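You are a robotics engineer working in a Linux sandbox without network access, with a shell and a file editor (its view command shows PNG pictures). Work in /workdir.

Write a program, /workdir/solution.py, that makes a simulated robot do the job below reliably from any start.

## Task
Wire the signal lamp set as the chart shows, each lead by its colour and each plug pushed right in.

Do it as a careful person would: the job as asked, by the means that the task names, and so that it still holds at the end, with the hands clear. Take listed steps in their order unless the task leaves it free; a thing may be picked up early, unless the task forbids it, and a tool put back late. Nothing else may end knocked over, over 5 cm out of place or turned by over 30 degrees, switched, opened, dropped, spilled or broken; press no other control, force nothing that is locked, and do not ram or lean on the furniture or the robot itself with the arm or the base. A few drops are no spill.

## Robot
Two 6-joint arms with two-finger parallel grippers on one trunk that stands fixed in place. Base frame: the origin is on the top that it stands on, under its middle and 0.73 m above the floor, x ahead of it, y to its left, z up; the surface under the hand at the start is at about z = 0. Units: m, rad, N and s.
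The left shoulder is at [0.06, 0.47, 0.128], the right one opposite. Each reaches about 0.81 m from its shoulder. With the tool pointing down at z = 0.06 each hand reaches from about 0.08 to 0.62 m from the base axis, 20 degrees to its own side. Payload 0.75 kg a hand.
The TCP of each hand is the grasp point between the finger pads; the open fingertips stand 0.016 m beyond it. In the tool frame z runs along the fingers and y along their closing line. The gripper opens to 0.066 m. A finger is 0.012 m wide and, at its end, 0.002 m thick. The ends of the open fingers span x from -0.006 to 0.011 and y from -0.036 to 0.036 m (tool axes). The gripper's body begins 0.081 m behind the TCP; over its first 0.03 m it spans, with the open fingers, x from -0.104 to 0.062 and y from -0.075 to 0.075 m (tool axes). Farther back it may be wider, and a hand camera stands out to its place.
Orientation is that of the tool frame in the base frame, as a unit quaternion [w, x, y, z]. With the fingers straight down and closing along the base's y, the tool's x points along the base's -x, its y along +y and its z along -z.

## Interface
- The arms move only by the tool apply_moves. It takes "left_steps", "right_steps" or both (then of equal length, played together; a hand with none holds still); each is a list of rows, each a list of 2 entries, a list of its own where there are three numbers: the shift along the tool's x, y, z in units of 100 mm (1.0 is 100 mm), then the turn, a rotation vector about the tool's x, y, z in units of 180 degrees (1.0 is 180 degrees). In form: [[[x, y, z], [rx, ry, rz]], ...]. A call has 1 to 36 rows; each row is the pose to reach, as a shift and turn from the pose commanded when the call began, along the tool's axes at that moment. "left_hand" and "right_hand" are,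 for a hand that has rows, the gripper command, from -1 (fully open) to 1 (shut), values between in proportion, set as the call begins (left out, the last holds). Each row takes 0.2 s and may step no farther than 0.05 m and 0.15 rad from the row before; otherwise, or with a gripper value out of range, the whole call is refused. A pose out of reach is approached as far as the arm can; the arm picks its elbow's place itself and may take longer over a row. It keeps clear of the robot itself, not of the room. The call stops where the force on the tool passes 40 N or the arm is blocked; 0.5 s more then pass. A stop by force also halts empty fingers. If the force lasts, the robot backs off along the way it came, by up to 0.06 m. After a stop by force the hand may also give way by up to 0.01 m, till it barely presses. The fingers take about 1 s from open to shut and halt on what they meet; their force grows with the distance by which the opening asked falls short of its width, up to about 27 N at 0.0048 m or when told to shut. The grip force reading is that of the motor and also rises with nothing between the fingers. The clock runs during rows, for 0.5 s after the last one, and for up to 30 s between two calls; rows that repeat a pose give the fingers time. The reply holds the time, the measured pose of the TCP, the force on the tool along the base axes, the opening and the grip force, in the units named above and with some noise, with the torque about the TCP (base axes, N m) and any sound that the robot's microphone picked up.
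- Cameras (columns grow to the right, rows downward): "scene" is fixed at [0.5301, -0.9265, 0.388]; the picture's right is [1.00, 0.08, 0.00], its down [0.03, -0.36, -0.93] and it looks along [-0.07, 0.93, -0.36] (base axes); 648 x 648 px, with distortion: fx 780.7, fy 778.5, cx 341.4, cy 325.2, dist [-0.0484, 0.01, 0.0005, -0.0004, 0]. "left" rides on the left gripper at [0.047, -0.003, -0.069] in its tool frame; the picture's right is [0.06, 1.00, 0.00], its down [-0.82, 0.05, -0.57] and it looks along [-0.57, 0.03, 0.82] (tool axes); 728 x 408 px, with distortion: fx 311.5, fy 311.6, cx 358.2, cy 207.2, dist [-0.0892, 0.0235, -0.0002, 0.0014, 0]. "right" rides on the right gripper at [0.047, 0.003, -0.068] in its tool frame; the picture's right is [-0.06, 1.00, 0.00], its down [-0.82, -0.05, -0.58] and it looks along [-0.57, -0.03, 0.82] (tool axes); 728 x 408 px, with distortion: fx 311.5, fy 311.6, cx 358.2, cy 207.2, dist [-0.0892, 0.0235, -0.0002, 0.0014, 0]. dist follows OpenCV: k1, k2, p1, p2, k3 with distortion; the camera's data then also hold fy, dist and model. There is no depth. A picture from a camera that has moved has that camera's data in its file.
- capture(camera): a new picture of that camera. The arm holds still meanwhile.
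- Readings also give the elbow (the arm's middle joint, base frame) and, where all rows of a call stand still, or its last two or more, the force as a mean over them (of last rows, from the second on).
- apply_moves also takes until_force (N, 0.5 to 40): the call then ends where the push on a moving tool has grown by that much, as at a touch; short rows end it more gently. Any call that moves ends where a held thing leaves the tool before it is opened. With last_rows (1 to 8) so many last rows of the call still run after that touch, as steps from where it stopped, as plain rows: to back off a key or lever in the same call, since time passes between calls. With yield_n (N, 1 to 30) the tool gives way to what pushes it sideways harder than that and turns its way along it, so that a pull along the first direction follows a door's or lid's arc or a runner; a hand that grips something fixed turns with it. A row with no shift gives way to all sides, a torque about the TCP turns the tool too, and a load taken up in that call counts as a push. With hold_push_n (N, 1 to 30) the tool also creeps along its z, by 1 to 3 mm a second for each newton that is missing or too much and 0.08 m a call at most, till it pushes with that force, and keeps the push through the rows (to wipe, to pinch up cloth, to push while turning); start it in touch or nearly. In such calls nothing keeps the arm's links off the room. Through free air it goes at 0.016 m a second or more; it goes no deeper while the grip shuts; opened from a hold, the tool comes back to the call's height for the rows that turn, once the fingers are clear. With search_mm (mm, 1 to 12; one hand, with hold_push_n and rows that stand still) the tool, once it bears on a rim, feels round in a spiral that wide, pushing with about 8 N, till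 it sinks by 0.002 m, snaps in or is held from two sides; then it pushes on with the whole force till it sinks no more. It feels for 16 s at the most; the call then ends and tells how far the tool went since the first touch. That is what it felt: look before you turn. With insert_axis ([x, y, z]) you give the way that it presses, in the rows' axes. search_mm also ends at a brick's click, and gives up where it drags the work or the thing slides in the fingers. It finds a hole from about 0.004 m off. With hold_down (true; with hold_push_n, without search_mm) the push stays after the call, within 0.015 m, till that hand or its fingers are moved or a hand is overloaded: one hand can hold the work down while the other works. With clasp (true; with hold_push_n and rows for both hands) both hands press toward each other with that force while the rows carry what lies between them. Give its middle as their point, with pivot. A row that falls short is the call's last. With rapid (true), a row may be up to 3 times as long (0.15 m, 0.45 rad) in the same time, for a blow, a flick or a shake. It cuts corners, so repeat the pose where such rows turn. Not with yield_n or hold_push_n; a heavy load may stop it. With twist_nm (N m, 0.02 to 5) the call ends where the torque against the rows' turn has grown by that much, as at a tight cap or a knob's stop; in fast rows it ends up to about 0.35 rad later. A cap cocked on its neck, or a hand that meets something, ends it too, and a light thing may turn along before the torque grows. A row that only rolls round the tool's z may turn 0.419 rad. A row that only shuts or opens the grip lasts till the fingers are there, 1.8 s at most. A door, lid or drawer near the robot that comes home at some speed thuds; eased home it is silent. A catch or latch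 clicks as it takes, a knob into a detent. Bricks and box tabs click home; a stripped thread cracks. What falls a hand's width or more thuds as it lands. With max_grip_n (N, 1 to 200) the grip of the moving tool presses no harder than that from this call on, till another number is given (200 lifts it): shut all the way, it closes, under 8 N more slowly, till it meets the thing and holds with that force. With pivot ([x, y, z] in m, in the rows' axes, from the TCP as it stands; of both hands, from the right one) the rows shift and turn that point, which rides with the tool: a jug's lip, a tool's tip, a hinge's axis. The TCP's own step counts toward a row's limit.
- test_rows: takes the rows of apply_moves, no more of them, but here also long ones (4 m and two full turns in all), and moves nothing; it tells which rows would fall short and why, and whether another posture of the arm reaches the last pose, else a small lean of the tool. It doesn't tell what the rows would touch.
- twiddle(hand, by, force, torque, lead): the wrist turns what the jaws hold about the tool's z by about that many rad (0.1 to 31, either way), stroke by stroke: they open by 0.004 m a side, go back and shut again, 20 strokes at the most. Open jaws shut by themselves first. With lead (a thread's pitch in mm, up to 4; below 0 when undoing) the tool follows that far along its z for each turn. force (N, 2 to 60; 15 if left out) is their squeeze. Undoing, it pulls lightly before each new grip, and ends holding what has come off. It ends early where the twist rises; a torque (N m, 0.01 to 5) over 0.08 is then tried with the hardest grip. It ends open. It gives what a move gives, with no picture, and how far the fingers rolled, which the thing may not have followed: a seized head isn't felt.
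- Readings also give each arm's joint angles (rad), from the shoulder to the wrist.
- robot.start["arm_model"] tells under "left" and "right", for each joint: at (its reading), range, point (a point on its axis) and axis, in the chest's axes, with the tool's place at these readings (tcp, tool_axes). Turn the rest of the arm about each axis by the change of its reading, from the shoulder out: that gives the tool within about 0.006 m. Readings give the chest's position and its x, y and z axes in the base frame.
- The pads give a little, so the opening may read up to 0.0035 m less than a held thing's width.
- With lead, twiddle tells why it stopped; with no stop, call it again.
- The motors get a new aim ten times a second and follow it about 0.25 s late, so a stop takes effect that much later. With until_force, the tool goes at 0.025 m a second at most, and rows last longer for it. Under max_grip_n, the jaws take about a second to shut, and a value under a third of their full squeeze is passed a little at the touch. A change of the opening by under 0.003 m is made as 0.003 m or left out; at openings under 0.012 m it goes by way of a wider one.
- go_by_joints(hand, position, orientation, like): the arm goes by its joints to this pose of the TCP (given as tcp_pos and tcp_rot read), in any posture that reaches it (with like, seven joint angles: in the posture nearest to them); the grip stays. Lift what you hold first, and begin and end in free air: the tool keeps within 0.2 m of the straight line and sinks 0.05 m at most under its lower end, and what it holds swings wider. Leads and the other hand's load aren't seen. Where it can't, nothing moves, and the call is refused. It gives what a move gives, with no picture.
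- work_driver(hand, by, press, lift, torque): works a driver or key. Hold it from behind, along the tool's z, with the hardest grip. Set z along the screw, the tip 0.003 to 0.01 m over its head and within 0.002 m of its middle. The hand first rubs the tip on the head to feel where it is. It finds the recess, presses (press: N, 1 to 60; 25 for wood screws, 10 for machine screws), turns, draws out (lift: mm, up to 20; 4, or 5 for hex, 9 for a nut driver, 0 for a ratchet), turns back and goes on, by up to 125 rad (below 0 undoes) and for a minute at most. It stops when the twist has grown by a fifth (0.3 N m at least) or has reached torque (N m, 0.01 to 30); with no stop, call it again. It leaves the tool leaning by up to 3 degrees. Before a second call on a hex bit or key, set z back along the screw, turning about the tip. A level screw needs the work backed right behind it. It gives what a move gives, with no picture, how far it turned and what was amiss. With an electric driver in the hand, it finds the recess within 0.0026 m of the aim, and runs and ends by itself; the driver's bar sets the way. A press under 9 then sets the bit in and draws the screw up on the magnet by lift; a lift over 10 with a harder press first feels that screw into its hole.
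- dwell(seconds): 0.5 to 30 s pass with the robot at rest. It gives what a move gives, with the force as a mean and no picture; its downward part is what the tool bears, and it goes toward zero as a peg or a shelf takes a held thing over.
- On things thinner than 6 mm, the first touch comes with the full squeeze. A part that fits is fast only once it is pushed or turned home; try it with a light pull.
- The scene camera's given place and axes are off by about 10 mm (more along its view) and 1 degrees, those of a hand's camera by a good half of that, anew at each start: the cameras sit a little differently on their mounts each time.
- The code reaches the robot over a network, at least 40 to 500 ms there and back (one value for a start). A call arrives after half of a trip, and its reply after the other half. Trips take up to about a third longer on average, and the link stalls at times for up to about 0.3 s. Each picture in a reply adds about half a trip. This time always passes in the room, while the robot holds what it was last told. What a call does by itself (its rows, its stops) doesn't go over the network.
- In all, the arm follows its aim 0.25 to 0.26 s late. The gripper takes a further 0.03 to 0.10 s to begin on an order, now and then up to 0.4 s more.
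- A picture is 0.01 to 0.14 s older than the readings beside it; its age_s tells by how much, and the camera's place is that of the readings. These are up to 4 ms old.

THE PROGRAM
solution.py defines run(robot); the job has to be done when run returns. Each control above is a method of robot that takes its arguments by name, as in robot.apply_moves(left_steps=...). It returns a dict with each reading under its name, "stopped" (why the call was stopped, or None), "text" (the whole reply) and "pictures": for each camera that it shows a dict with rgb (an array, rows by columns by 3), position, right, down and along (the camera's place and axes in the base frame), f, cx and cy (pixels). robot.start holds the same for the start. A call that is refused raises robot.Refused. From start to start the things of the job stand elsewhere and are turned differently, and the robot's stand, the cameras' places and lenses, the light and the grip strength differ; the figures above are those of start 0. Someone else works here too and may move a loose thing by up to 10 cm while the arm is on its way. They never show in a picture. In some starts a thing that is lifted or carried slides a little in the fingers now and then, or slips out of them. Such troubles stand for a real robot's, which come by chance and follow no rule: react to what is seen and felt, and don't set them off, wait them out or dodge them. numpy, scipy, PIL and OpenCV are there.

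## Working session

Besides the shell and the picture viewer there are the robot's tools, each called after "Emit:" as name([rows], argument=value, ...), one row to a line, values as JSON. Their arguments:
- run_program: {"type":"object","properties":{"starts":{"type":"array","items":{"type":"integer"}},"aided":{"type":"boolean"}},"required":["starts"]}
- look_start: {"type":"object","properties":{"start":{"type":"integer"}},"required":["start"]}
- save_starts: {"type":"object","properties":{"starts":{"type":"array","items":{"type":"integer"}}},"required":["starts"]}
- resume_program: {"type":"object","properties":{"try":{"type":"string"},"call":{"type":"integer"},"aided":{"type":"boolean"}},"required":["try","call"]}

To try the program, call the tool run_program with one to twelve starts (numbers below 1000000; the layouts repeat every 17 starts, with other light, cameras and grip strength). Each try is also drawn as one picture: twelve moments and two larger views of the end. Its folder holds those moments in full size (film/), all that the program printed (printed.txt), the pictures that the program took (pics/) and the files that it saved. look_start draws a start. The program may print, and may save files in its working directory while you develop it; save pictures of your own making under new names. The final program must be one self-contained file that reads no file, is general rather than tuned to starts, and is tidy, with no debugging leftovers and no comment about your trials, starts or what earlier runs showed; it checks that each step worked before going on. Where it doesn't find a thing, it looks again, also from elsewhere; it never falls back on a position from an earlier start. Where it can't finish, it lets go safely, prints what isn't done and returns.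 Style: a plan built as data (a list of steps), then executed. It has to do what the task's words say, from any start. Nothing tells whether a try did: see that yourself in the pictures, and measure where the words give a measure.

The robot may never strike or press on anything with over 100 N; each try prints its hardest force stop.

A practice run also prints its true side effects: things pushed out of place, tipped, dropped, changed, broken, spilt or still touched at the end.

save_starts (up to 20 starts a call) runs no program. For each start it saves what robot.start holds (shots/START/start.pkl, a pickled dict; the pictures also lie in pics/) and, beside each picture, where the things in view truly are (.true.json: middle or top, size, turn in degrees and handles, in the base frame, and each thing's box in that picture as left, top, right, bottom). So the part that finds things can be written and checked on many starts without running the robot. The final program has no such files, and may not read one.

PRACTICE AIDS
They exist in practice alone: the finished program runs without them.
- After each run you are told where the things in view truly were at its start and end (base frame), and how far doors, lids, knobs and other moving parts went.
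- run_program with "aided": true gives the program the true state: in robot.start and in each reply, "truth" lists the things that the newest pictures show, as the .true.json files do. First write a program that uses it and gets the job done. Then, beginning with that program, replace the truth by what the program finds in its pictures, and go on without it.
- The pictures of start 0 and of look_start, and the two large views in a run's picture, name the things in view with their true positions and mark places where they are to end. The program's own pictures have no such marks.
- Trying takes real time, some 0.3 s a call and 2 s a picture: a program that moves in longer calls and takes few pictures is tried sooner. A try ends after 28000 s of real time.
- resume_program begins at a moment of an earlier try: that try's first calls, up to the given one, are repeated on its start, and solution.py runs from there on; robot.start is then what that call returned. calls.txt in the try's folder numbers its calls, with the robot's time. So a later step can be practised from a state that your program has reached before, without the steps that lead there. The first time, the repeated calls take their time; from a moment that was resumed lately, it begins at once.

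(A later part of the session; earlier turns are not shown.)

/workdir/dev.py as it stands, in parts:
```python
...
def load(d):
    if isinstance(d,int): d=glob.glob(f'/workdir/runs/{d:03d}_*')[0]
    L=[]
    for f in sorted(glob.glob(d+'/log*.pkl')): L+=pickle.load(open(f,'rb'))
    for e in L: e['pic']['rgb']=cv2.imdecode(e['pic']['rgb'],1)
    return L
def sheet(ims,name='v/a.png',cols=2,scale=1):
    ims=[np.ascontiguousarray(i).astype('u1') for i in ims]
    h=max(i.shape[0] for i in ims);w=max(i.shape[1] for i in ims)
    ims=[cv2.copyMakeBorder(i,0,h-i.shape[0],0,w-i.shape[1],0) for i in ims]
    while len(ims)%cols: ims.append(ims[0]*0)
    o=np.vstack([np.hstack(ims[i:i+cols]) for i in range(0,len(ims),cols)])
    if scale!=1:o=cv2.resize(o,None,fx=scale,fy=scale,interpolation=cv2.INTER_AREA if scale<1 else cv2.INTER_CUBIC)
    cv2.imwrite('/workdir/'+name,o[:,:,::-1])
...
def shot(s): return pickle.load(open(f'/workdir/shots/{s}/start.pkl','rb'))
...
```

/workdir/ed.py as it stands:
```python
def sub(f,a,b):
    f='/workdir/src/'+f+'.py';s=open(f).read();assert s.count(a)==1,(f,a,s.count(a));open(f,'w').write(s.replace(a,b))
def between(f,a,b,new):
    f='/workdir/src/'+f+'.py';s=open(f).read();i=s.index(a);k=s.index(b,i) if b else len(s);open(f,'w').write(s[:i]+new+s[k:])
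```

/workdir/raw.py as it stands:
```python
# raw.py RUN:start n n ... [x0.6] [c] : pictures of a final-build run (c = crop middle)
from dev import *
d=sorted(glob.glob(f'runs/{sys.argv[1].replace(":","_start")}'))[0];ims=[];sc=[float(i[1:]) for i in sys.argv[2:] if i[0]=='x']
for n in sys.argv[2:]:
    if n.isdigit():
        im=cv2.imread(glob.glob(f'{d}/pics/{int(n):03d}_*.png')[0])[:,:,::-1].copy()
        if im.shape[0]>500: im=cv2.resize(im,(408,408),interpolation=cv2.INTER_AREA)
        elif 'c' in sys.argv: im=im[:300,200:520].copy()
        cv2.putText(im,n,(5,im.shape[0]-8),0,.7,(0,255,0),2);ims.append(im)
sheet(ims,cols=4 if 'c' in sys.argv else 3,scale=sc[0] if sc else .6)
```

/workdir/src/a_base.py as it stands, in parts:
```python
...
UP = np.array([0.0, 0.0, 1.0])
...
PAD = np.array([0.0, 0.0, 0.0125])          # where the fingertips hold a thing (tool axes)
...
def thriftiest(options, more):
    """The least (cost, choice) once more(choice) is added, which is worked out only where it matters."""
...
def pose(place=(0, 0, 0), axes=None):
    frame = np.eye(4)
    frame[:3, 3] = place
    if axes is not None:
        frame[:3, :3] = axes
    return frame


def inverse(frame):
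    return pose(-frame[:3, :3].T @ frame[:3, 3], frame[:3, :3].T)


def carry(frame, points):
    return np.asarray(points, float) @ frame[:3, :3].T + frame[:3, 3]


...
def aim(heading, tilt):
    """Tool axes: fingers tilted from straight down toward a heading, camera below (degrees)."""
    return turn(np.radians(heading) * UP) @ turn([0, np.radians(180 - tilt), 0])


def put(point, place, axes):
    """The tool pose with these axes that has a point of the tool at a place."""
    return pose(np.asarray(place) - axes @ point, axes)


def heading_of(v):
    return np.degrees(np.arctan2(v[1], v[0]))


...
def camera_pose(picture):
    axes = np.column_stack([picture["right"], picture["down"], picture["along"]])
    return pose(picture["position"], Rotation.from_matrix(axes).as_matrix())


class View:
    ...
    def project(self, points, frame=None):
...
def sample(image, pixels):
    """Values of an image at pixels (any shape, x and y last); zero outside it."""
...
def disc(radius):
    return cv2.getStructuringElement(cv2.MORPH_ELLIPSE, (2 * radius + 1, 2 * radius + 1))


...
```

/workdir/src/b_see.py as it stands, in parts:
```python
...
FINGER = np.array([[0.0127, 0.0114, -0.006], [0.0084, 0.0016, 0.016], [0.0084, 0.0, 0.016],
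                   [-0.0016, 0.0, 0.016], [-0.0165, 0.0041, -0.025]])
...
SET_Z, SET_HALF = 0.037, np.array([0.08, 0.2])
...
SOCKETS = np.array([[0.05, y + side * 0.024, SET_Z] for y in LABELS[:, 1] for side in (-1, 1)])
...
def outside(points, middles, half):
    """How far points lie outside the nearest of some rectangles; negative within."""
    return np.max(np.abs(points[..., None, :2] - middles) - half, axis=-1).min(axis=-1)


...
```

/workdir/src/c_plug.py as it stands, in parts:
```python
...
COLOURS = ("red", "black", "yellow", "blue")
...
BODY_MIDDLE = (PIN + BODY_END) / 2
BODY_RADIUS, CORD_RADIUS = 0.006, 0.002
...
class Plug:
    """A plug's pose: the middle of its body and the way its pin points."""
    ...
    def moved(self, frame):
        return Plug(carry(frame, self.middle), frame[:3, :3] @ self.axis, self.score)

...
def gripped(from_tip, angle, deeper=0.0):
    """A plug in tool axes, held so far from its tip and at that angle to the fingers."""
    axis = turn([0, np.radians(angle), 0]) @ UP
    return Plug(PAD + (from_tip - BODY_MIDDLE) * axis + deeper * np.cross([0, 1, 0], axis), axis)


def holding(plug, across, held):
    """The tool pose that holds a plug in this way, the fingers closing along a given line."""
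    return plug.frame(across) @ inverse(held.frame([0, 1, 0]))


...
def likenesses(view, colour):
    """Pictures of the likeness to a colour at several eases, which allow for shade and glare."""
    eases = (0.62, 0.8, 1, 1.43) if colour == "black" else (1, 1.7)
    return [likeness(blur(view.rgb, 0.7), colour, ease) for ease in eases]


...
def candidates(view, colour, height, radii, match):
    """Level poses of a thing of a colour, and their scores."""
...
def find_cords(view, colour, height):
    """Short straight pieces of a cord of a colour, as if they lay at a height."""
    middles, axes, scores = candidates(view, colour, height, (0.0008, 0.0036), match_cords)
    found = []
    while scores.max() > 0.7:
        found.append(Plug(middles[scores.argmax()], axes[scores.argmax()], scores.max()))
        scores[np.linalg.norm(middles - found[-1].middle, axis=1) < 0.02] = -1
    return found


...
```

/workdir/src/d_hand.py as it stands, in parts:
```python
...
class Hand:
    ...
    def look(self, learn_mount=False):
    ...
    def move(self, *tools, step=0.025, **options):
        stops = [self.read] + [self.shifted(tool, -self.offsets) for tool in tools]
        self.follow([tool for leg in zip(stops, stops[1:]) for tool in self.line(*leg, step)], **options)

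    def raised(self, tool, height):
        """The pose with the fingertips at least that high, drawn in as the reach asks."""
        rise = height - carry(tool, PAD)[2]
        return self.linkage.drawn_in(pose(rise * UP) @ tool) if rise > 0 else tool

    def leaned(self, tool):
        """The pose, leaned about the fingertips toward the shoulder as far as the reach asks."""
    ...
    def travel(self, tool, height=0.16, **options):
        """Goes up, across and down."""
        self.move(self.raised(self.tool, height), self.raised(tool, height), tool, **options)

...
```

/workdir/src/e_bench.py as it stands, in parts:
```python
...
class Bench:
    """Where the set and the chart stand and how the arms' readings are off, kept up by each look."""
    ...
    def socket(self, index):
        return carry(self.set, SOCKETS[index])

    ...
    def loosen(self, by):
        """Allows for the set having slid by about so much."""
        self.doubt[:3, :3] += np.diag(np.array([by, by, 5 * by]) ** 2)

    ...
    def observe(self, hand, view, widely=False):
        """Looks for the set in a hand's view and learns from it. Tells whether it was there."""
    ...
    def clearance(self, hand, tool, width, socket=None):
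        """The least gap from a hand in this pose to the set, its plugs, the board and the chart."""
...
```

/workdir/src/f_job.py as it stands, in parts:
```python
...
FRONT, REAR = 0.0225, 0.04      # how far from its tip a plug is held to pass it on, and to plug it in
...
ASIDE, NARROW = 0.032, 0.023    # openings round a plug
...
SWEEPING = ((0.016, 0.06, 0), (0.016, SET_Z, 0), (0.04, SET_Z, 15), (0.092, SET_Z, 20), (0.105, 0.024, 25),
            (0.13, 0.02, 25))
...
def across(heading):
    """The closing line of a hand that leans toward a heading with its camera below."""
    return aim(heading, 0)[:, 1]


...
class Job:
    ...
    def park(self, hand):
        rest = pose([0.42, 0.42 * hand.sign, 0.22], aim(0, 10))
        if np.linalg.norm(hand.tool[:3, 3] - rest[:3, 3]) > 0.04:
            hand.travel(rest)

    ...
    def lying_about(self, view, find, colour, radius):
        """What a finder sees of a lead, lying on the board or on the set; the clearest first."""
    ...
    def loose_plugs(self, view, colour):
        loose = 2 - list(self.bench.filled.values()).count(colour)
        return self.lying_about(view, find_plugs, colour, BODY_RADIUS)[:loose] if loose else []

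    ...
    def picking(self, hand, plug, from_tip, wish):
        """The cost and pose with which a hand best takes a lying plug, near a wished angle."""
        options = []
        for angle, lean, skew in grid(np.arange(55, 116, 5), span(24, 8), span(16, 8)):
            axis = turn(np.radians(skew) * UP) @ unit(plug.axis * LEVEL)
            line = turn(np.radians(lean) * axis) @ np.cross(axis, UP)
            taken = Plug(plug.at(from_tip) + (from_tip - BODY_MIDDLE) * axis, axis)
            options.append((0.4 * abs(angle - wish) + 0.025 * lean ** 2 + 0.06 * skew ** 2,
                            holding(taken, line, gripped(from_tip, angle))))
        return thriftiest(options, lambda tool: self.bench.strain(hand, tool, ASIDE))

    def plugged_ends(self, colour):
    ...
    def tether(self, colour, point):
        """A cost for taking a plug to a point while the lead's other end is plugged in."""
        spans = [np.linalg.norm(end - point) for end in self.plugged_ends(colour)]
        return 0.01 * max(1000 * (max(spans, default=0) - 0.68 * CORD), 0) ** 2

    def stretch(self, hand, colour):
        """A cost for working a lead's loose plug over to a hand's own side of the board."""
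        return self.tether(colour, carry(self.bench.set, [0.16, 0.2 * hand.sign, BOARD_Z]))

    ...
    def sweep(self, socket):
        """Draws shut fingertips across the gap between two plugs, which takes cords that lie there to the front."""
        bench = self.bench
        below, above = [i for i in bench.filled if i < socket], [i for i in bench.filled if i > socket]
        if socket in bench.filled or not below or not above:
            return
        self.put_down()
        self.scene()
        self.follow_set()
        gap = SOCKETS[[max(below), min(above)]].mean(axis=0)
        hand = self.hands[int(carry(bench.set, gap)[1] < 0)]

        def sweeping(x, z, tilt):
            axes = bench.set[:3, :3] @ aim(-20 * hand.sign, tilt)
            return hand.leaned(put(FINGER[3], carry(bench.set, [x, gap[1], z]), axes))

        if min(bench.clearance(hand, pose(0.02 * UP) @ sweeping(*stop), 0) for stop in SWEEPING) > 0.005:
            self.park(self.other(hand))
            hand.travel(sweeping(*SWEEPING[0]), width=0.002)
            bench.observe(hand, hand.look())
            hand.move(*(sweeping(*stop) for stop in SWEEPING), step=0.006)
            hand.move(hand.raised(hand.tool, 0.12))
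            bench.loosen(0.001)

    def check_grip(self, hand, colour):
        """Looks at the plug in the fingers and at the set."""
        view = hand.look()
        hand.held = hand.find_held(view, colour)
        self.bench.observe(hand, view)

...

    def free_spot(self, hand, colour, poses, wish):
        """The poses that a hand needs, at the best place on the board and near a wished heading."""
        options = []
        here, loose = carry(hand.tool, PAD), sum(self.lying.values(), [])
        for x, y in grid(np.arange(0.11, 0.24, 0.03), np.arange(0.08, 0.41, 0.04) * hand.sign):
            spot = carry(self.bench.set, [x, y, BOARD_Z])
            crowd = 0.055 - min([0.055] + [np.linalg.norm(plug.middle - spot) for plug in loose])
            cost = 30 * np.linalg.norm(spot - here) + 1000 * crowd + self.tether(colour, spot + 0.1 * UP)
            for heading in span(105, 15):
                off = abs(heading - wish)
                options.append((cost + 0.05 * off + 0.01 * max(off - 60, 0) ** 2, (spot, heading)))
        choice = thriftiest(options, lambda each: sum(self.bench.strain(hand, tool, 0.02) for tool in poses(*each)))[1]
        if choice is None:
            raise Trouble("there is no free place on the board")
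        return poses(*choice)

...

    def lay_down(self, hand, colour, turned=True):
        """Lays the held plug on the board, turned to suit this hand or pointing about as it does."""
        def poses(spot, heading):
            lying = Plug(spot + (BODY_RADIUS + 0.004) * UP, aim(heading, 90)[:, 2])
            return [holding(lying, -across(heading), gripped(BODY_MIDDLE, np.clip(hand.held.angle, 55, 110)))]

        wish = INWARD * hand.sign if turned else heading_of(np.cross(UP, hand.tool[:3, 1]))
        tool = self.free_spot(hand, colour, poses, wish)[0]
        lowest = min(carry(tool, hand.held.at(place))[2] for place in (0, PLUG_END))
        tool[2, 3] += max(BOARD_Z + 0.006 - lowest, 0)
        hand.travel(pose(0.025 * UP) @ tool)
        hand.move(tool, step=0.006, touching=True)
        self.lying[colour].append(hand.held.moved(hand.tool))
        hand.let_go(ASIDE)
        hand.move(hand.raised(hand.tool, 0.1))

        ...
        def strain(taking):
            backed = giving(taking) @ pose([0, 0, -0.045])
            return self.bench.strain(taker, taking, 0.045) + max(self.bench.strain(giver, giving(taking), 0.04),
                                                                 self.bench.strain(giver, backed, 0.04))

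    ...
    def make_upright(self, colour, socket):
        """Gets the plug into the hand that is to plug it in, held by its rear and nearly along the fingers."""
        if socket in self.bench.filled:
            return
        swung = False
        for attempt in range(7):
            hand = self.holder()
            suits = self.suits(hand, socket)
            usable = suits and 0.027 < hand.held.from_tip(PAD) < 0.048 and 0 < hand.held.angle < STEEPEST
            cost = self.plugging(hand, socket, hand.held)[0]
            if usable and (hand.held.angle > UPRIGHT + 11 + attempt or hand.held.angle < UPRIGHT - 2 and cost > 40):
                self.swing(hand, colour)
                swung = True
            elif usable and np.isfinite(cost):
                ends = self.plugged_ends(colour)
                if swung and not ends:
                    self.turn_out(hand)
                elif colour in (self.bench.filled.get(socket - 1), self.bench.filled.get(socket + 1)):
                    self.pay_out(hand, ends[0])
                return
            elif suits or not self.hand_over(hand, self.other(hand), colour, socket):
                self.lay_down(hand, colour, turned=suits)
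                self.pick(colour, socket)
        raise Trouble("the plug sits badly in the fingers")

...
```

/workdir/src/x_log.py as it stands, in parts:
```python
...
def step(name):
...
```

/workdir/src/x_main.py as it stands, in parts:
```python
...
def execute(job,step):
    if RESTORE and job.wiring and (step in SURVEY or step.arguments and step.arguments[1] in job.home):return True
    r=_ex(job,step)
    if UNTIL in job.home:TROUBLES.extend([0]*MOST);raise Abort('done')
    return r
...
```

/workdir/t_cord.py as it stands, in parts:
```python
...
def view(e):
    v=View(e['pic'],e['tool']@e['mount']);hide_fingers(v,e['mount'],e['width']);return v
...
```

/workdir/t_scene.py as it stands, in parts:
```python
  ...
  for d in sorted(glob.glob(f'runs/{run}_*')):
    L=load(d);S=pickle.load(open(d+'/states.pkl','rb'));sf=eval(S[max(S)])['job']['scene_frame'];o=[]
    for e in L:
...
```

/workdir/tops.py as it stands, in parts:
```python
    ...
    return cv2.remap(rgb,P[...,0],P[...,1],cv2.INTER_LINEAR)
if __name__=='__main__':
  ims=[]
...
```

```bash
cd /workdir && cat > t_sweep.py <<'E'
from dev import *
def job(s):
    class R:
        start=shot(s)
        def capture(self,camera): return self.start
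    j=Job(R());b=j.bench
    for r in ('062','060','057','058'):
        for d in glob.glob(f'runs/{r}_start*'):
            if int(d.split('start')[1])%17==s:
                S=pickle.load(open(d+'/states.pkl','rb'));st=S[sorted(S)[60]]
                st=eval(st) if isinstance(st,str) else st
                b.__dict__.update(st['bench']);b.filled={3:'red',6:'red',2:'black',1:'black'}
                for h,o in zip(j.hands,b.state[3:].reshape(2,6)):h.offsets=o.copy()
                return j
if __name__=='__main__':
  for s in range(17):
    j=job(s);b=j.bench;gap=SOCKETS[[3,6]].mean(0);o=''
    for h in j.hands:
        for hd in (0,20,35,50):
            def sweeping(x, z, tilt):
                axes = b.set[:3, :3] @ aim(-hd * h.sign, tilt)
                return h.leaned(put(FINGER[3], carry(b.set, [x, gap[1], z]), axes))
            o+='%4.0f'%(1000*min(b.clearance(h, pose(0.02 * UP) @ sweeping(*stop), 0) for stop in SWEEPING))
        o+=' |'
    print(s,'gap y %.3f'%carry(b.set,gap)[1],o,'chart',b.chart[:2,3])
E
python t_sweep.py
```

```text
0 gap y -0.002   11   9   9   8 |  11   9   9   9 | chart [ 0.26   -0.0373]
1 gap y 0.023   11  10  10   9 |   6   8   9   9 | chart [ 0.2576 -0.0861]
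2 gap y 0.165   11  10  10   9 | -25 -17 -10  -6 | chart [0.2579 0.1455]
3 gap y 0.099   11  10  10   9 | -12  -5  -1  -1 | chart [0.2746 0.11  ]
4 gap y 0.077   11  10  10   9 |   4   2   1   3 | chart [0.2552 0.0729]
5 gap y 0.019    6   9   7   8 | -28 -26 -21 -21 | chart [ 0.3171 -0.0855]
6 gap y -0.004    5   9   5   2 |   6   9   7   8 | chart [ 0.2749 -0.0141]
7 gap y 0.105   11  10  10   9 | -12  -5  -1  -1 | chart [0.2489 0.1114]
8 gap y 0.032    4   4   5   5 |   2   8   5   2 | chart [0.2541 0.058 ]
9 gap y 0.065   11  10  10   9 | -10  -8  -8  -8 | chart [ 0.2721 -0.0757]
10 gap y 0.001    5   9   7   8 |   5   9   7   8 | chart [ 0.2652 -0.0362]
11 gap y 0.084   11  10  10   9 | -18  -7  -3   0 | chart [ 0.3127 -0.0382]
12 gap y 0.016  -25 -21 -21 -21 |   7   9   8   7 | chart [0.2976 0.0686]
13 gap y 0.074   11  10  10   9 | -16  -9  -1  -1 | chart [ 0.2598 -0.0201]
14 gap y 0.028   11   9   9   9 |   4   6   5   2 | chart [ 0.2876 -0.0472]
15 gap y -0.012   10   9   7   8 |  11   9   9   9 | chart [0.2591 0.0539]
16 gap y 0.034   11  10  10   9 |   5   9   7   8 | chart [0.2694 0.0132]
```

```bash
cd /workdir && cat > t_fetch.py <<'E'
from t_sweep import *
def view_of(j,d,n):
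    f=[x for x in glob.glob(f'{d}/pics/{n:03d}_*.json') if 'true' not in x][0]
    p=json.load(open(f));p['rgb']=cv2.imread(f.replace('.json','.png'))[:,:,::-1]
    h=j.hands['right' in f];h.capture=lambda:p
    h.read=camera_pose(p)@inverse(h.given);return h,p
def setup(s,d,learn):
    j=job(s%17);b=j.bench;b.filled={}
    b.state[3:]=0;b.doubt=Bench(j.hands).doubt
    for h in j.hands:h.offsets=np.zeros(6)
    for n in learn:
        h,p=view_of(j,d,n);h.width=.066;v=h.look(True);print(n,b.observe(h,v,widely=len(h.mounts)<2),end=';')
    print(b.state[:3]);return j
if __name__=='__main__':
    d='runs/065_start561014'
    N=[int(f.split('/')[-1][:3]) for f in sorted(glob.glob(d+'/pics/*.png')) if 'scene' not in f]
    j=setup(561014,d,N[4:10]);b=j.bench;b.filled={3:'red',6:'red',2:'black'};ims=[]
    for n in (240,242,260,609):
        h,p=view_of(j,d,n);h.width=.066 if n!=609 else .032;v=h.look();b.observe(h,v)
        P=j.loose_plugs(v,'black');print(n,[(carry(inverse(b.set),q.middle),round(q.score,2)) for q in P])
        if P:end=P[0].middle;print(' pick',[j.picking(g,P[0],FRONT,80)[0] for g in j.hands])
        im=v.rgb.astype('u1').copy()
        for i,c in enumerate(j.lying_about(v,find_cords,'black',CORD_RADIUS)[:20]):
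            free=min(np.linalg.norm(c.middle-b.socket(k)) for k in b.filled)
            print('  ',i,carry(inverse(b.set),c.middle),'%.2f free %.3f cost %.0f'%(c.score,free,400*abs(np.linalg.norm(c.middle-end)-.06)-60*c.score),
              ['%.0f+%.0f'%(j.picking(g,Plug(c.middle,c.axis*np.sign(c.axis@(c.middle-g.linkage.shoulder))),BODY_MIDDLE,70)[0],j.stretch(g,'black')) for g in j.hands])
            cv2.putText(im,str(i),tuple(v.project(c.middle).astype(int)),0,.5,(0,255,0),1)
        ims.append(im)
    sheet(ims)
E
python t_fetch.py
```

```text
7 True;10 True;12 True;16 True;19 True;21 True;[ 0.4361 -0.0228 -0.0435]
240 [(array([0.0967, 0.1452, 0.0163]), np.float64(0.76))]
 pick [inf, inf]
   0 [0.0963 0.129  0.012 ] 0.94 free 0.053 cost -39 ['inf+33', 'inf+0']
   1 [ 0.0033 -0.1233  0.04  ] 0.92 free 0.069 cost 35 ['inf+33', 'inf+0']
   2 [ 0.0202 -0.1426  0.038 ] 0.92 free 0.076 cost 40 ['inf+33', 'inf+0']
   3 [0.0227 0.0737 0.04  ] 0.92 free 0.056 cost -37 ['inf+33', 'inf+0']
   4 [0.133  0.3408 0.012 ] 0.91 free 0.234 cost 1 ['2+33', 'inf+0']
   5 [0.0953 0.107  0.012 ] 0.91 free 0.054 cost -46 ['inf+33', 'inf+0']
   6 [ 0.0409 -0.2037  0.012 ] 0.83 free 0.133 cost 68 ['inf+33', 'inf+0']
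   7 [0.1544 0.3998 0.012 ] 0.78 free 0.297 cost 34 ['0+33', 'inf+0']
   8 [0.001  0.0648 0.04  ] 0.69 free 0.076 cost -15 ['inf+33', 'inf+0']
242 [(array([0.099 , 0.15  , 0.0138]), np.float64(0.84))]
 pick [inf, inf]
   0 [0.0232 0.3421 0.012 ] 0.96 free 0.222 cost 1 ['0+33', 'inf+0']
   1 [0.0608 0.3998 0.012 ] 0.93 free 0.278 cost 22 ['0+33', 'inf+0']
   2 [0.0599 0.0955 0.04  ] 0.92 free 0.029 cost -50 ['inf+33', 'inf+0']
   3 [0.0493 0.3413 0.012 ] 0.92 free 0.220 cost 0 ['0+33', 'inf+0']
   4 [0.0387 0.4009 0.012 ] 0.89 free 0.279 cost 26 ['2+33', 'inf+0']
   5 [0.0733 0.3423 0.012 ] 0.86 free 0.222 cost 2 ['0+33', 'inf+0']
   6 [0.0808 0.4007 0.012 ] 0.85 free 0.281 cost 25 ['0+33', 'inf+0']
   7 [0.133  0.3969 0.012 ] 0.85 free 0.287 cost 25 ['5+33', 'inf+0']
   8 [0.1334 0.3409 0.012 ] 0.84 free 0.235 cost 3 ['2+33', 'inf+0']
   9 [0.0932 0.3452 0.012 ] 0.81 free 0.228 cost 6 ['0+33', 'inf+0']
   10 [0.1029 0.1194 0.012 ] 0.76 free 0.059 cost -34 ['inf+33', 'inf+0']
   11 [0.1593 0.344  0.012 ] 0.74 free 0.248 cost 13 ['0+33', 'inf+0']
   12 [0.0187 0.402  0.012 ] 0.73 free 0.282 cost 38 ['0+33', 'inf+0']
   13 [0.0917 0.1009 0.012 ] 0.73 free 0.053 cost -39 ['inf+33', 'inf+0']
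   14 [0.0384 0.0846 0.04  ] 0.70 free 0.040 cost -29 ['inf+33', 'inf+0']
260 [(array([0.0989, 0.1504, 0.0159]), np.float64(0.83))]
 pick [inf, inf]
   0 [0.0599 0.0956 0.04  ] 0.91 free 0.029 cost -50 ['inf+33', 'inf+0']
   1 [0.133  0.3971 0.012 ] 0.89 free 0.287 cost 22 ['5+33', 'inf+0']
   2 [ 0.2929 -0.2006  0.012 ] 0.89 free 0.275 cost 83 ['inf+33', '38+0']
   3 [0.0888 0.4012 0.012 ] 0.88 free 0.282 cost 23 ['0+33', 'inf+0']
   4 [0.0608 0.4    0.012 ] 0.87 free 0.278 cost 25 ['0+33', 'inf+0']
   5 [0.0755 0.3385 0.012 ] 0.87 free 0.218 cost -0 ['0+33', 'inf+0']
   6 [0.1194 0.3404 0.012 ] 0.85 free 0.230 cost 1 ['2+33', 'inf+0']
   7 [0.0898 0.0989 0.012 ] 0.85 free 0.053 cost -48 ['inf+33', 'inf+0']
   8 [ 0.2929 -0.2486  0.012 ] 0.83 free 0.301 cost 103 ['inf+33', '24+0']
   9 [0.0993 0.3416 0.012 ] 0.83 free 0.225 cost 3 ['0+33', 'inf+0']
   10 [0.0515 0.3375 0.012 ] 0.82 free 0.216 cost 4 ['0+33', 'inf+0']
   11 [0.0998 0.1454 0.012 ] 0.82 free 0.060 cost -28 ['inf+33', 'inf+0']
   12 [0.0254 0.3384 0.012 ] 0.78 free 0.218 cost 10 ['0+33', 'inf+0']
   13 [0.0946 0.0791 0.012 ] 0.77 free 0.067 cost -42 ['inf+33', 'inf+0']
   14 [0.0367 0.4009 0.012 ] 0.77 free 0.279 cost 33 ['2+33', 'inf+0']
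   15 [0.1395 0.3393 0.012 ] 0.76 free 0.235 cost 8 ['0+33', 'inf+0']
   16 [0.1028 0.1215 0.012 ] 0.75 free 0.058 cost -33 ['inf+33', 'inf+0']
   17 [ 0.2937 -0.1745  0.012 ] 0.67 free 0.265 cost 87 ['inf+33', '50+0']
609 [(array([0.1022, 0.1471, 0.0156]), np.float64(0.79))]
 pick [inf, inf]
   0 [ 0.0845 -0.1496  0.012 ] 1.00 free 0.088 cost 35 ['inf+33', 'inf+0']
   1 [ 0.0251 -0.0721  0.038 ] 0.92 free 0.025 cost 14 ['inf+33', 'inf+0']
   2 [ 0.0419 -0.0914  0.038 ] 0.92 free 0.020 cost 20 ['inf+33', 'inf+0']
   3 [ 0.0567 -0.1088  0.038 ] 0.92 free 0.036 cost 25 ['inf+33', 'inf+0']
   4 [0.0247 0.074  0.038 ] 0.84 free 0.055 cost -31 ['inf+33', 'inf+0']
   5 [0.1327 0.397  0.012 ] 0.83 free 0.287 cost 27 ['5+33', 'inf+0']
   6 [0.0561 0.0874 0.038 ] 0.75 free 0.036 cost -37 ['inf+33', 'inf+0']
   7 [ 0.0736 -0.1281  0.038 ] 0.69 free 0.060 cost 46 ['inf+33', '64+0']
```

View /workdir/v/a.png

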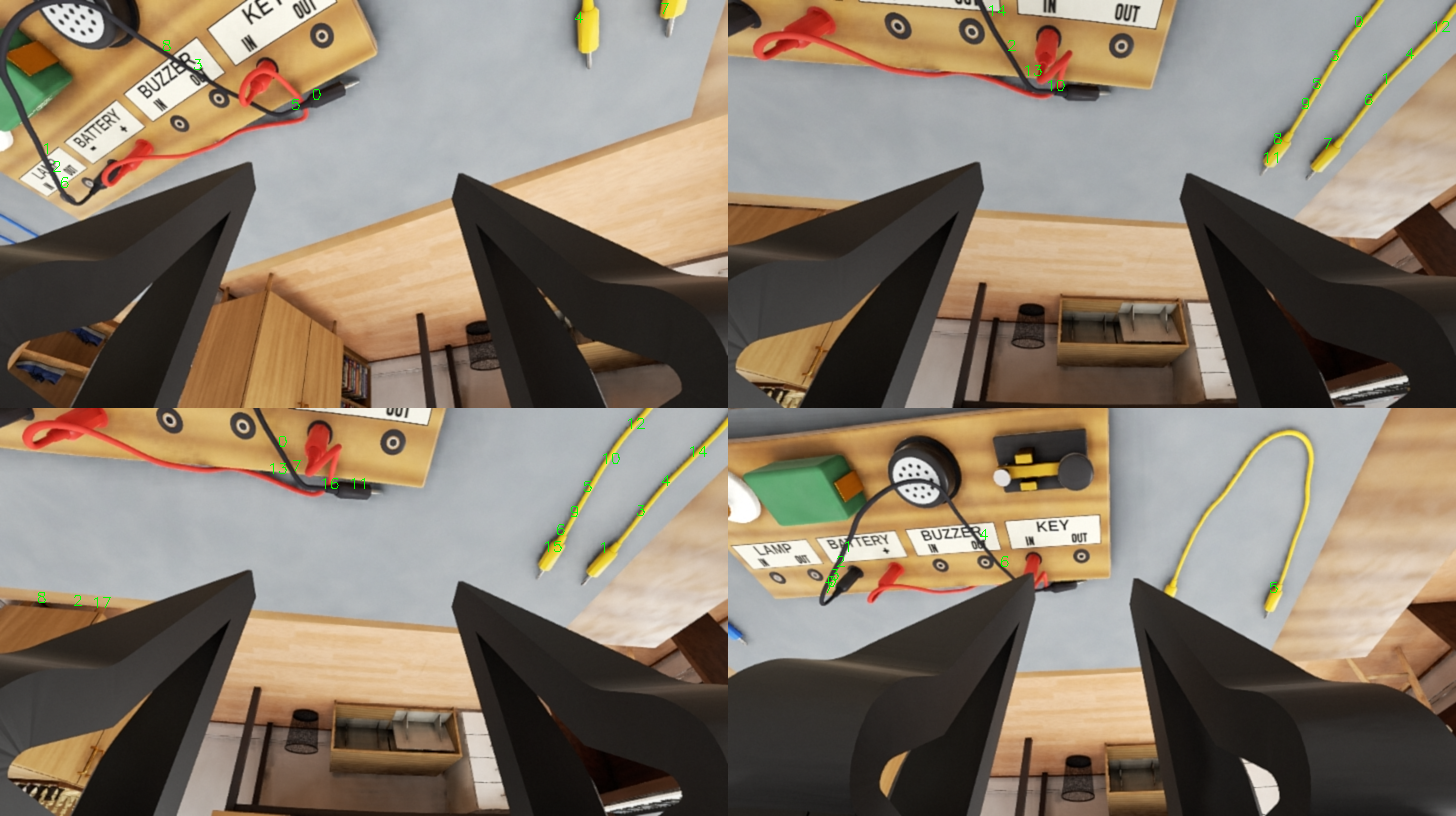

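```bash
cd /workdir && cat src/x_log.py | cut -c1-220; cat ed.py; python raw.py 065:561014 614 616 825 828 830 832 838 853 859 874 878 889 895 909 924 926 928 935 x0.5
```

```text
def angle_between(a, b):
    return np.degrees(np.arccos(np.clip(unit(a) @ unit(b), -1, 1)))


def wrap(degrees):
    return (degrees + 180) % 360 - 180




import pickle, inspect, time, traceback
from copy import deepcopy
np.set_printoptions(precision=4,suppress=True,linewidth=200)
class Abort(BaseException):pass
TROUBLES=[];MOST=14;LOG=[];MOVES=[];STATES={};NOTES=[];J=[None];COL=[None]
def say(*a): NOTES.append(' '.join(str(x) for x in a))
class Spy:
    def __init__(s,r,n=0): s.r=r;s.start=r.start;s.Refused=r.Refused;s.n=n;s.clock=0
    def capture(s,camera):
        J[0] and keep(J[0]);r=s.r.capture(camera=camera);s.n+=1;d=dict(r['pictures'][camera]);d['rgb']=cv2.imencode('.jpg',d['rgb'],[cv2.IMWRITE_JPEG_QUALITY,97,cv2.IMWRITE_JPEG_SAMPLING_FACTOR,cv2.IMWRITE_JPEG_SAMPLING_
        e=dict(cam=camera,pic=d,truth=r.get('truth'),tag=tag(),n=s.n)
        if J[0]:
            e.update(set=J[0].bench.set,filled=dict(J[0].bench.filled))
            for h in J[0].hands:
                if h.side==camera:e.update(read=h.read,tool=h.tool,width=h.width,mount=h.mount,given=h.given,held=h.held and (h.held.middle,h.held.axis))
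        LOG.append(e);say(s.n,'PIC',len(LOG)-1,camera,e['tag']);return r
    def apply_moves(s,**k):
        J[0] and keep(J[0]);r=s.r.apply_moves(**k);s.n+=1;h='left' if 'left_steps' in k else 'right';s.clock=r['clock']
        MOVES.append(dict(n=s.n,side=h,tag=tag(),args=k,reply={a:b for a,b in r.items() if a.startswith(h) or a=='clock'}))
        ex=[l[:150] for l in r['text'].split('\n') if not l.startswith(('left_','right_','chest','clock','left joints','right joints','stops so far'))]
        say(s.n,h[0],tag(),len(k[h+'_steps']),r[h+'_tcp_pos'],'F',r[h+'_ft_force'],'w',r[h+'_grip_width'],round(r[h+'_gripper_force']),*ex);return r
def tag():
    f=inspect.currentframe().f_back.f_back;o=[]
    while f and f.f_code.co_name not in('main','run'):o.append(f.f_code.co_name);f=f.f_back
    return '/'.join(n for n in o[::-1] if n not in('play','follow','capture','look','w','move','execute','attempt','<genexpr>','trace','apply_moves'))
def spy(cls,name,after):
    f=getattr(cls,name) if cls else globals()[name]
    def w(*a,**k):
        r=f(*a,**k);after(r,*a,**k);return r
    setattr(cls,name,w) if cls else globals().__setitem__(name,w)
TS=[None]
def truth_of(col,p):
    for e in LOG:
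        for x in e['truth'] or []:
            if x['name']=='signal lamp set':TS[0]=pose([*x['centre'][:2],0],turn([0,0,np.radians(x['yaw']-90)]))
    T=[x for x in LOG[-1]['truth'] or [] if x['name']==col+' plug']
    if not T or TS[0] is None:return 'tilt %.0f'%angle_between(p.axis,-UP)
    p=p.moved(TS[0]@inverse(J[0].bench.set))
    x=min(T,key=lambda x:np.linalg.norm(x['centre']-p.at(.0285)))
    return 'err %s tilt %.0f/%s z%s'%(((p.at(.0285)-x['centre'])*1e3).round(1),angle_between(p.axis,-UP),x['tilt'],x['centre'][2])
_tr=Hand.trace
def trace(h,pt,pl,**k):
    q=h.linkage.joints(h.read);l=h.lead[:3]/FRICTION[:3];want=(pl[-1]-carry(h.tool,pt))@np.linalg.inv(h.linkage.levers(q,pt)[:3]);_tr(h,pt,pl,**k)
    say('   off',((carry(h.tool,pt)-pl[-1])*1e3).round(1))
Hand.trace=trace
spy(Hand,'shove',lambda r,h,pt,pl,f:say('   %dN'%f,((carry(h.tool,pt)-pl)*1e3).round(1)))
spy(Job,'choose_plug',lambda r,j,*a:say('   pick',r[0].side,r[2],'q',np.degrees(r[0].linkage.joints(r[3])).round(),'lean %.0f'%np.degrees(np.arcsin(r[3][2,1]))))
def hs(p): return '%.1f@%.0f d%.1f s%.2f'%(p.from_tip(PAD)*1e3,p.angle,(p.middle-PAD)@np.cross([0,1,0],p.axis)*1e3,p.score)
spy(None,'find_held',lambda r,v,c,e:say('   held',hs(e),'->',hs(r)))
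spy(Job,'check_grip',lambda r,j,h,c,*a,**k:h.held and say('   grip',r,truth_of(c,h.held.moved(h.tool)),'tip',(carry(inverse(j.bench.set)@h.tool,h.held.at(0))*1e3).round(1)))
spy(Job,'loose_plugs',lambda r,j,v,c,*a,**k:[say('   ',c,(1e3*carry(inverse(j.bench.set),p.middle)).round().astype(int),'h%.0f s%.2f'%(heading_of(p.axis),p.score)) for p in r if c==COL[0]])
spy(None,'find_standing',lambda r,v,c,s:say('   standing %.2f'%r.score,truth_of(c,r),[(x['tilt'],x['centre'][2]) for x in LOG[-1]['truth'] or [] if x['name']==c+' plug' and np.linalg.norm(x['centre']-s)<.04]))
spy(Job,'enter',lambda r,*a:say('   entered',r))
spy(Job,'hover',lambda r,j,h,c,*a:say('   corded',r,truth_of(c,h.held.moved(h.tool))))
_learn=Bench.learn
def learn(b,h,v,s):
    d=0 if b.set is None else ((s.pivot-carry(b.set@inverse(s.frame),s.pivot))*1e3).round(1)
    _learn(b,h,v,s);say('   face %d/%d'%(s.hits,s.misses),d,'set',b.state[:2],round(np.degrees(b.state[2]),1),np.degrees(h.offsets).round(1))
Bench.learn=learn
def keep(job):
    STATES[job.robot.n]=deepcopy(dict(job={k:v for k,v in vars(job).items() if k not in('robot','hands','bench')},bench={k:v for k,v in vars(job.bench).items() if k!='hands'},hands=[{k:v for k,v in vars(h).items() if k n
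def plain(x):
    if isinstance(x,Plug):return 'Plug(%s,%s,%r)'%(x.middle.tolist(),x.axis.tolist(),float(x.score))
    if isinstance(x,np.ndarray):return 'np.array(%s)'%x.tolist()
    if isinstance(x,np.generic):return repr(x.item())
    if isinstance(x,dict):return '{'+','.join(plain(k)+':'+plain(v) for k,v in x.items())+'}'
    if isinstance(x,(list,tuple)):return '['+','.join(map(plain,x))+']'
    return repr(x)
def step(name):
    f=getattr(Job,name)
    def w(j,*a):
        COL[0]=a and a[0];keep(j);say('==',j.robot.n,name,*a)
        try: return f(j,*a)
        except Trouble as t:
            say('!!',t);print(j.robot.n,end=' ');TROUBLES.append(t)
            if len(TROUBLES)>=MOST:raise Abort(str(t))
            raise
        except Exception as t:
            say('!! BUG',t);print(traceback.format_exc()[-700:]);TROUBLES.append(t)
            if len(TROUBLES)>=MOST:raise Abort(str(t))
            raise
    setattr(Job,name,w)
for n in('find_set','read_chart','sweep','pick','make_upright','plug_in','push_home','inspect','recover'):step(n)
_init=Job.__init__
def init(j,r):
    _init(j,r);J[0]=j
    if RESTORE:
        vars(j).update(RESTORE['job']);vars(j.bench).update(RESTORE['bench'])
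        for h,d in zip(j.hands,RESTORE['hands']):vars(h).update(d);h.home=j.home
Job.__init__=init
RESTORE=None;AT=0;main=run
def run(robot):
    try: main(Spy(robot,AT))
    except (Exception,Abort): print(traceback.format_exc()[-600 if len(TROUBLES)<MOST else -90:])
    finally:
        pickle.dump(LOG,open('log.pkl','wb'));pickle.dump(MOVES,open('moves.pkl','wb'));open('notes.txt','w').write('\n'.join(NOTES)+'\n');pickle.dump({k:plain(v) for k,v in STATES.items()},open('states.pkl','wb'))
        print('home',J[0].home,'filled',len(J[0].bench.filled),'pics',len(LOG))
def sub(f,a,b):
    f='/workdir/src/'+f+'.py';s=open(f).read();assert s.count(a)==1,(f,a,s.count(a));open(f,'w').write(s.replace(a,b))
def between(f,a,b,new):
    f='/workdir/src/'+f+'.py';s=open(f).read();i=s.index(a);k=s.index(b,i) if b else len(s);open(f,'w').write(s[:i]+new+s[k:])
```

View /workdir/v/a.png

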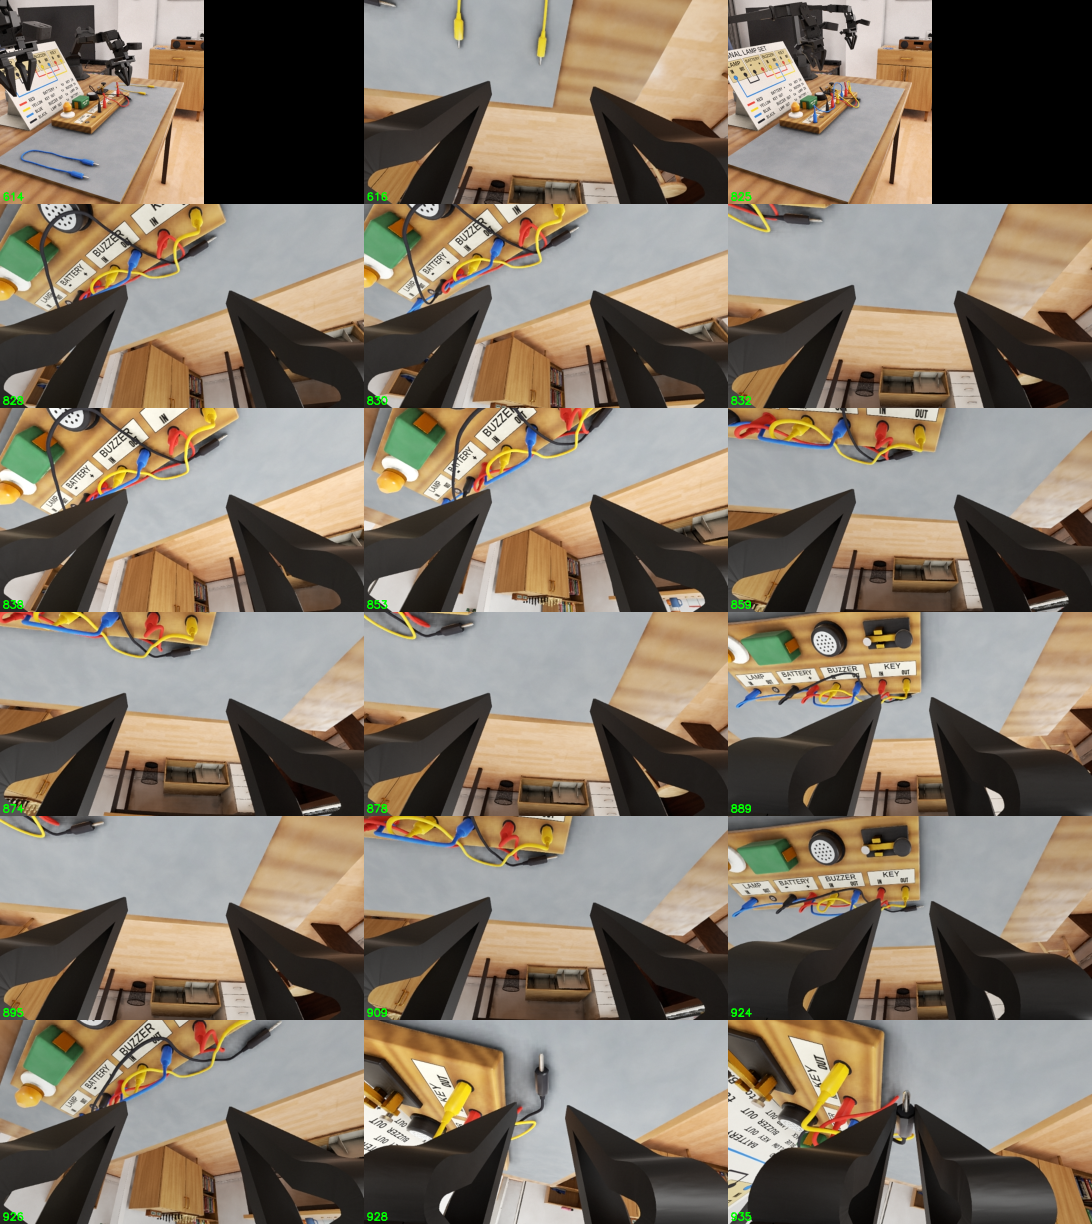

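```bash
cd /workdir && cat > t_near.py <<'E'
from t_sweep import *
import dev
j=job(14);b=j.bench;b.filled={3:'red',6:'red',2:'black'};h=j.hands[0]
j.lying={c:[] for c in COLOURS}
h.read=put(PAD,[.52,-.06,.12],aim(90,-30));h.held=gripped(FRONT,80)
def poses(spot, heading):
    lying = Plug(spot + (BODY_RADIUS + 0.004) * UP, aim(heading, 90)[:, 2])
    return [holding(lying, -across(heading), gripped(BODY_MIDDLE, np.clip(h.held.angle, 55, 110)))]
t=j.free_spot(h,'black',poses,90)[0];print(carry(inverse(b.set)@t,PAD),heading_of(t[:3,0]),b.strain(h,t,.02),b.strain(h,t,.032),b.strain(h,t,.05))
def feas(j,plug,w):
    dev.ASIDE=w
    return min(j.picking(g,plug,.03,70)[0] for g in j.hands)
for s in (14,5,0):
    j=job(s);b=j.bench;b.filled={3:'red',6:'red',2:'black'}
    for x in (.09,.099,.11,.125,.14):
        print(s,x,' | '.join(' '.join('%3.0f'%feas(j,Plug([x,y,.015],[0,1,0]).moved(b.set),w) for y in (-.18,-.12,-.06,0,.06,.15)) for w in (.032,.018)))
E
time python t_near.py
```

```text
[0.11  0.16  0.019] 0.0 1.683173759367229 1.8254410903974612 2.079122599740586
14 0.09 inf inf inf inf inf inf | inf inf inf inf inf inf
14 0.099  55  83 inf inf inf inf |  30  38  47 inf inf  61
14 0.11  20  25  33 inf inf  49 |   7   8  14  38  52  29
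14 0.125   0   2  13  38  57  20 |   0   0   6  23  43  17
14 0.14   0   1   4  36  50  19 |   0   1   4  36  41  19
5 0.09 inf inf inf inf inf inf | inf inf inf inf inf inf
5 0.099 inf inf inf inf inf inf |  40  64 inf inf inf  56
5 0.11  42  57 inf inf inf  46 |  20  27  41  75  54  27
5 0.125   6  28  47  73  58  18 |   3  18  26  63  43  15
5 0.14   7  11  25  75  52  16 |   6  10  22  72  43  16
0 0.09 inf inf inf inf inf inf | inf inf inf inf inf inf
0 0.099  49  49  51  71 inf inf |  28  28  30  40  57  74
0 0.11  17  17  18  26  44  59 |   7   7   7  10  26  32
0 0.125   0   2   2   6  26  27 |   0   0   0   4  19  21
0 0.14   0   0   0   6  16  22 |   0   0   0   6  15  21
real	0m52.617s
user	0m52.790s
sys	0m0.024s
```

```bash
cd /workdir && cat > t_lays.py <<'E'
from dev import *
for r in sys.argv[1:]:
  for d in sorted(glob.glob(f'runs/{r}_start*')):
    M=pickle.load(open(d+'/moves.pkl','rb'));S=pickle.load(open(d+'/states.pkl','rb'));N=open(d+'/notes.txt').read().split('\n')
    for m in M:
        if 'lay_down' in m['tag'] and 'let_go' in m['tag']:
            st=eval(S[m['n']-1]);c=st['job']['carried'];p=st['job']['lying'][c][-1];q=p.moved(inverse(st['bench']['set']))
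            i=next(i for i,l in enumerate(N) if l.startswith(f"{m['n']} "))
            k=next((k for k in range(i,len(N)) if N[k].startswith('   pick')),i)
            print(d[5:],c,len(st['bench']['filled']),m['side'][0],(q.middle[:2]*1e3).round(),'h%.0f'%heading_of(p.axis),'->',N[k-1].strip()[:40])
E
python t_lays.py 062 060 057
```

```text
062_start238 yellow 5 l [116. 237.] h-60 -> yellow [ 94 225  15] h-121 s0.88
062_start240 black 3 l [191. 109.] h61 -> black [190 112  15] h69 s0.90
062_start241 black 3 l [161. 115.] h31 -> black [163 111  16] h36 s0.84
060_start221 yellow 5 l [114. 237.] h-60 -> yellow [ 79 232  15] h-134 s0.98
060_start227 black 3 l [159. 163.] h-15 -> black [155 156  16] h22 s0.66
060_start229 yellow 5 l [110. 271.] h-105 -> yellow [108 268  15] h-135 s0.90
060_start230 black 3 l [144. 106.] h105 -> black [142 108  14] h79 s0.81
060_start232 yellow 5 l [114. 230.] h-60 -> yellow [ 93 226  15] h-98 s0.94
057_start170 yellow 5 l [113. 270.] h-91 -> yellow [104 260  15] h-130 s1.00
057_start182 blue 7 l [139.  72.] h-76 -> blue [134  63  14] h-141 s0.98
057_start194 black 3 r [ 181. -186.] h60 -> black [ 148 -202   16] h97 s0.75
```

```bash
cd /workdir && python - <<'E'
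import sys
sys.path.insert(0,'/workdir')
from ed import *
between('f_job','        gap = SOCKETS[[max(below), min(above)]].mean(axis=0)','    def check_grip','''        gap = SOCKETS[[max(below), min(above)]].mean(axis=0)
        for hand in sorted(self.hands, key=lambda hand: -hand.sign * carry(bench.set, gap)[1]):
            way = [hand.leaned(bench.set @ put(FINGER[3], [x, gap[1], z], aim(-20 * hand.sign, tilt)))
                   for x, z, tilt in SWEEPING]
            if min(bench.clearance(hand, pose(0.02 * UP) @ tool, 0) for tool in way) > 0.005:
                self.park(self.other(hand))
                hand.travel(way[0], width=0.002)
                bench.observe(hand, hand.look())
                hand.move(*way, step=0.006)
                hand.move(hand.raised(hand.tool, 0.12))
                bench.loosen(0.001)
                return

''')
sub('f_job','''        return thriftiest(options, lambda tool: self.bench.strain(hand, tool, ASIDE))
''','''        return thriftiest(options, lambda tool: min(self.bench.strain(hand, tool, ASIDE),
                                                    self.bench.strain(hand, tool, NARROW) + 25))
''')
sub('f_job','''    def free_spot(self, hand, colour, poses, wish):
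        """The poses that a hand needs, at the best place on the board and near a wished heading."""''',
'''    def free_spot(self, hand, colour, poses, wish, insist=False, room=0.0):
        """The poses that a hand needs, at the best place on the board with room to the set, near a wished heading."""''')
sub('f_job','''self.tether(colour, spot + 0.1 * UP)
''','''self.tether(colour, spot + 0.1 * UP)
            cost += 60 * (outside(np.array([x, y]), [[0, 0]], SET_HALF) < room)
''')
sub('f_job','cost + 0.05 * off + 0.01','cost + (0.5 if insist else 0.05) * off + 0.01')
sub('f_job','''    def lay_down(self, hand, colour, turned=True):
        """Lays the held plug on the board, turned to suit this hand or pointing about as it does."""''',
'''    def lay_down(self, hand, colour, turned=True, again=False):
        """Lays the held plug on the board, turned to suit this hand or pointing about as it does.

        Its cord may draw it aside and turn it back, so one that is laid down again is turned all the way.
        """''')
sub('f_job','self.free_spot(hand, colour, poses, wish)[0]','self.free_spot(hand, colour, poses, wish, insist=turned and again, room=0.035)[0]')
sub('f_job','        swung = False\n','        swung = laid = False\n')
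sub('f_job','''                self.lay_down(hand, colour, turned=suits)
''','''                self.lay_down(hand, colour, turned=suits, again=laid)
                laid = True
''')
sub('c_plug','''    """Short straight pieces of a cord of a colour, as if they lay at a height."""
    middles, axes, scores = candidates(view, colour, height, (0.0008, 0.0036), match_cords)
''','''    """Short straight pieces of a cord of a colour, as if they lay at a height. Another cord's shadow is none."""
    middles, axes, scores = candidates(view, colour, height, (0.0008, 0.0036), match_cords)
    for other in set(COLOURS) - {colour, "black"}:
        scores -= sample(cv2.dilate(likenesses(view, other)[0], disc(6)), view.project(middles)).round()
''')
sub('x_main','step.arguments and step.arguments[1] in job.home','step.arguments and step.arguments[-1] in job.home')
E
python t_fetch.py
```

```text
7 True;10 True;12 True;16 True;19 True;21 True;[ 0.4361 -0.0228 -0.0435]
240 [(array([0.0967, 0.1452, 0.0163]), np.float64(0.76))]
 pick [inf, inf]
   0 [0.0963 0.129  0.012 ] 0.94 free 0.053 cost -39 ['inf+33', 'inf+0']
   1 [ 0.0033 -0.1233  0.04  ] 0.92 free 0.069 cost 35 ['inf+33', 'inf+0']
   2 [ 0.0202 -0.1426  0.038 ] 0.92 free 0.076 cost 40 ['inf+33', 'inf+0']
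   3 [0.0227 0.0737 0.04  ] 0.92 free 0.056 cost -37 ['inf+33', 'inf+0']
   4 [0.0953 0.107  0.012 ] 0.91 free 0.054 cost -46 ['inf+33', 'inf+0']
   5 [ 0.0409 -0.2037  0.012 ] 0.83 free 0.133 cost 68 ['inf+33', 'inf+0']
   6 [0.001  0.0648 0.04  ] 0.69 free 0.076 cost -15 ['inf+33', 'inf+0']
242 [(array([0.099 , 0.15  , 0.0138]), np.float64(0.84))]
 pick [inf, inf]
   0 [0.0599 0.0955 0.04  ] 0.92 free 0.029 cost -50 ['inf+33', 'inf+0']
   1 [0.0917 0.1009 0.012 ] 0.73 free 0.053 cost -39 ['inf+33', 'inf+0']
   2 [0.0384 0.0846 0.04  ] 0.70 free 0.040 cost -29 ['inf+33', 'inf+0']
260 [(array([0.0989, 0.1504, 0.0159]), np.float64(0.83))]
 pick [np.float64(86.66775112157035), inf]
   0 [0.0599 0.0956 0.04  ] 0.91 free 0.029 cost -50 ['inf+33', 'inf+0']
   1 [ 0.2929 -0.2006  0.012 ] 0.89 free 0.275 cost 83 ['inf+33', '38+0']
   2 [0.0898 0.0989 0.012 ] 0.85 free 0.053 cost -48 ['inf+33', 'inf+0']
   3 [0.0998 0.1454 0.012 ] 0.82 free 0.060 cost -28 ['97+33', 'inf+0']
   4 [ 0.2937 -0.1745  0.012 ] 0.67 free 0.265 cost 87 ['inf+33', '50+0']
609 [(array([0.1022, 0.1471, 0.0156]), np.float64(0.79))]
 pick [np.float64(82.06509557270863), inf]
   0 [ 0.0845 -0.1496  0.012 ] 1.00 free 0.088 cost 35 ['inf+33', 'inf+0']
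   1 [ 0.0251 -0.0721  0.038 ] 0.92 free 0.025 cost 14 ['inf+33', 'inf+0']
   2 [ 0.0419 -0.0914  0.038 ] 0.92 free 0.020 cost 20 ['inf+33', 'inf+0']
   3 [ 0.0567 -0.1088  0.038 ] 0.92 free 0.036 cost 25 ['inf+33', 'inf+0']
   4 [0.0247 0.074  0.038 ] 0.84 free 0.055 cost -31 ['inf+33', 'inf+0']
   5 [0.0561 0.0874 0.038 ] 0.75 free 0.036 cost -37 ['inf+33', 'inf+0']
   6 [ 0.0736 -0.1281  0.038 ] 0.69 free 0.060 cost 46 ['inf+33', '64+0']
```

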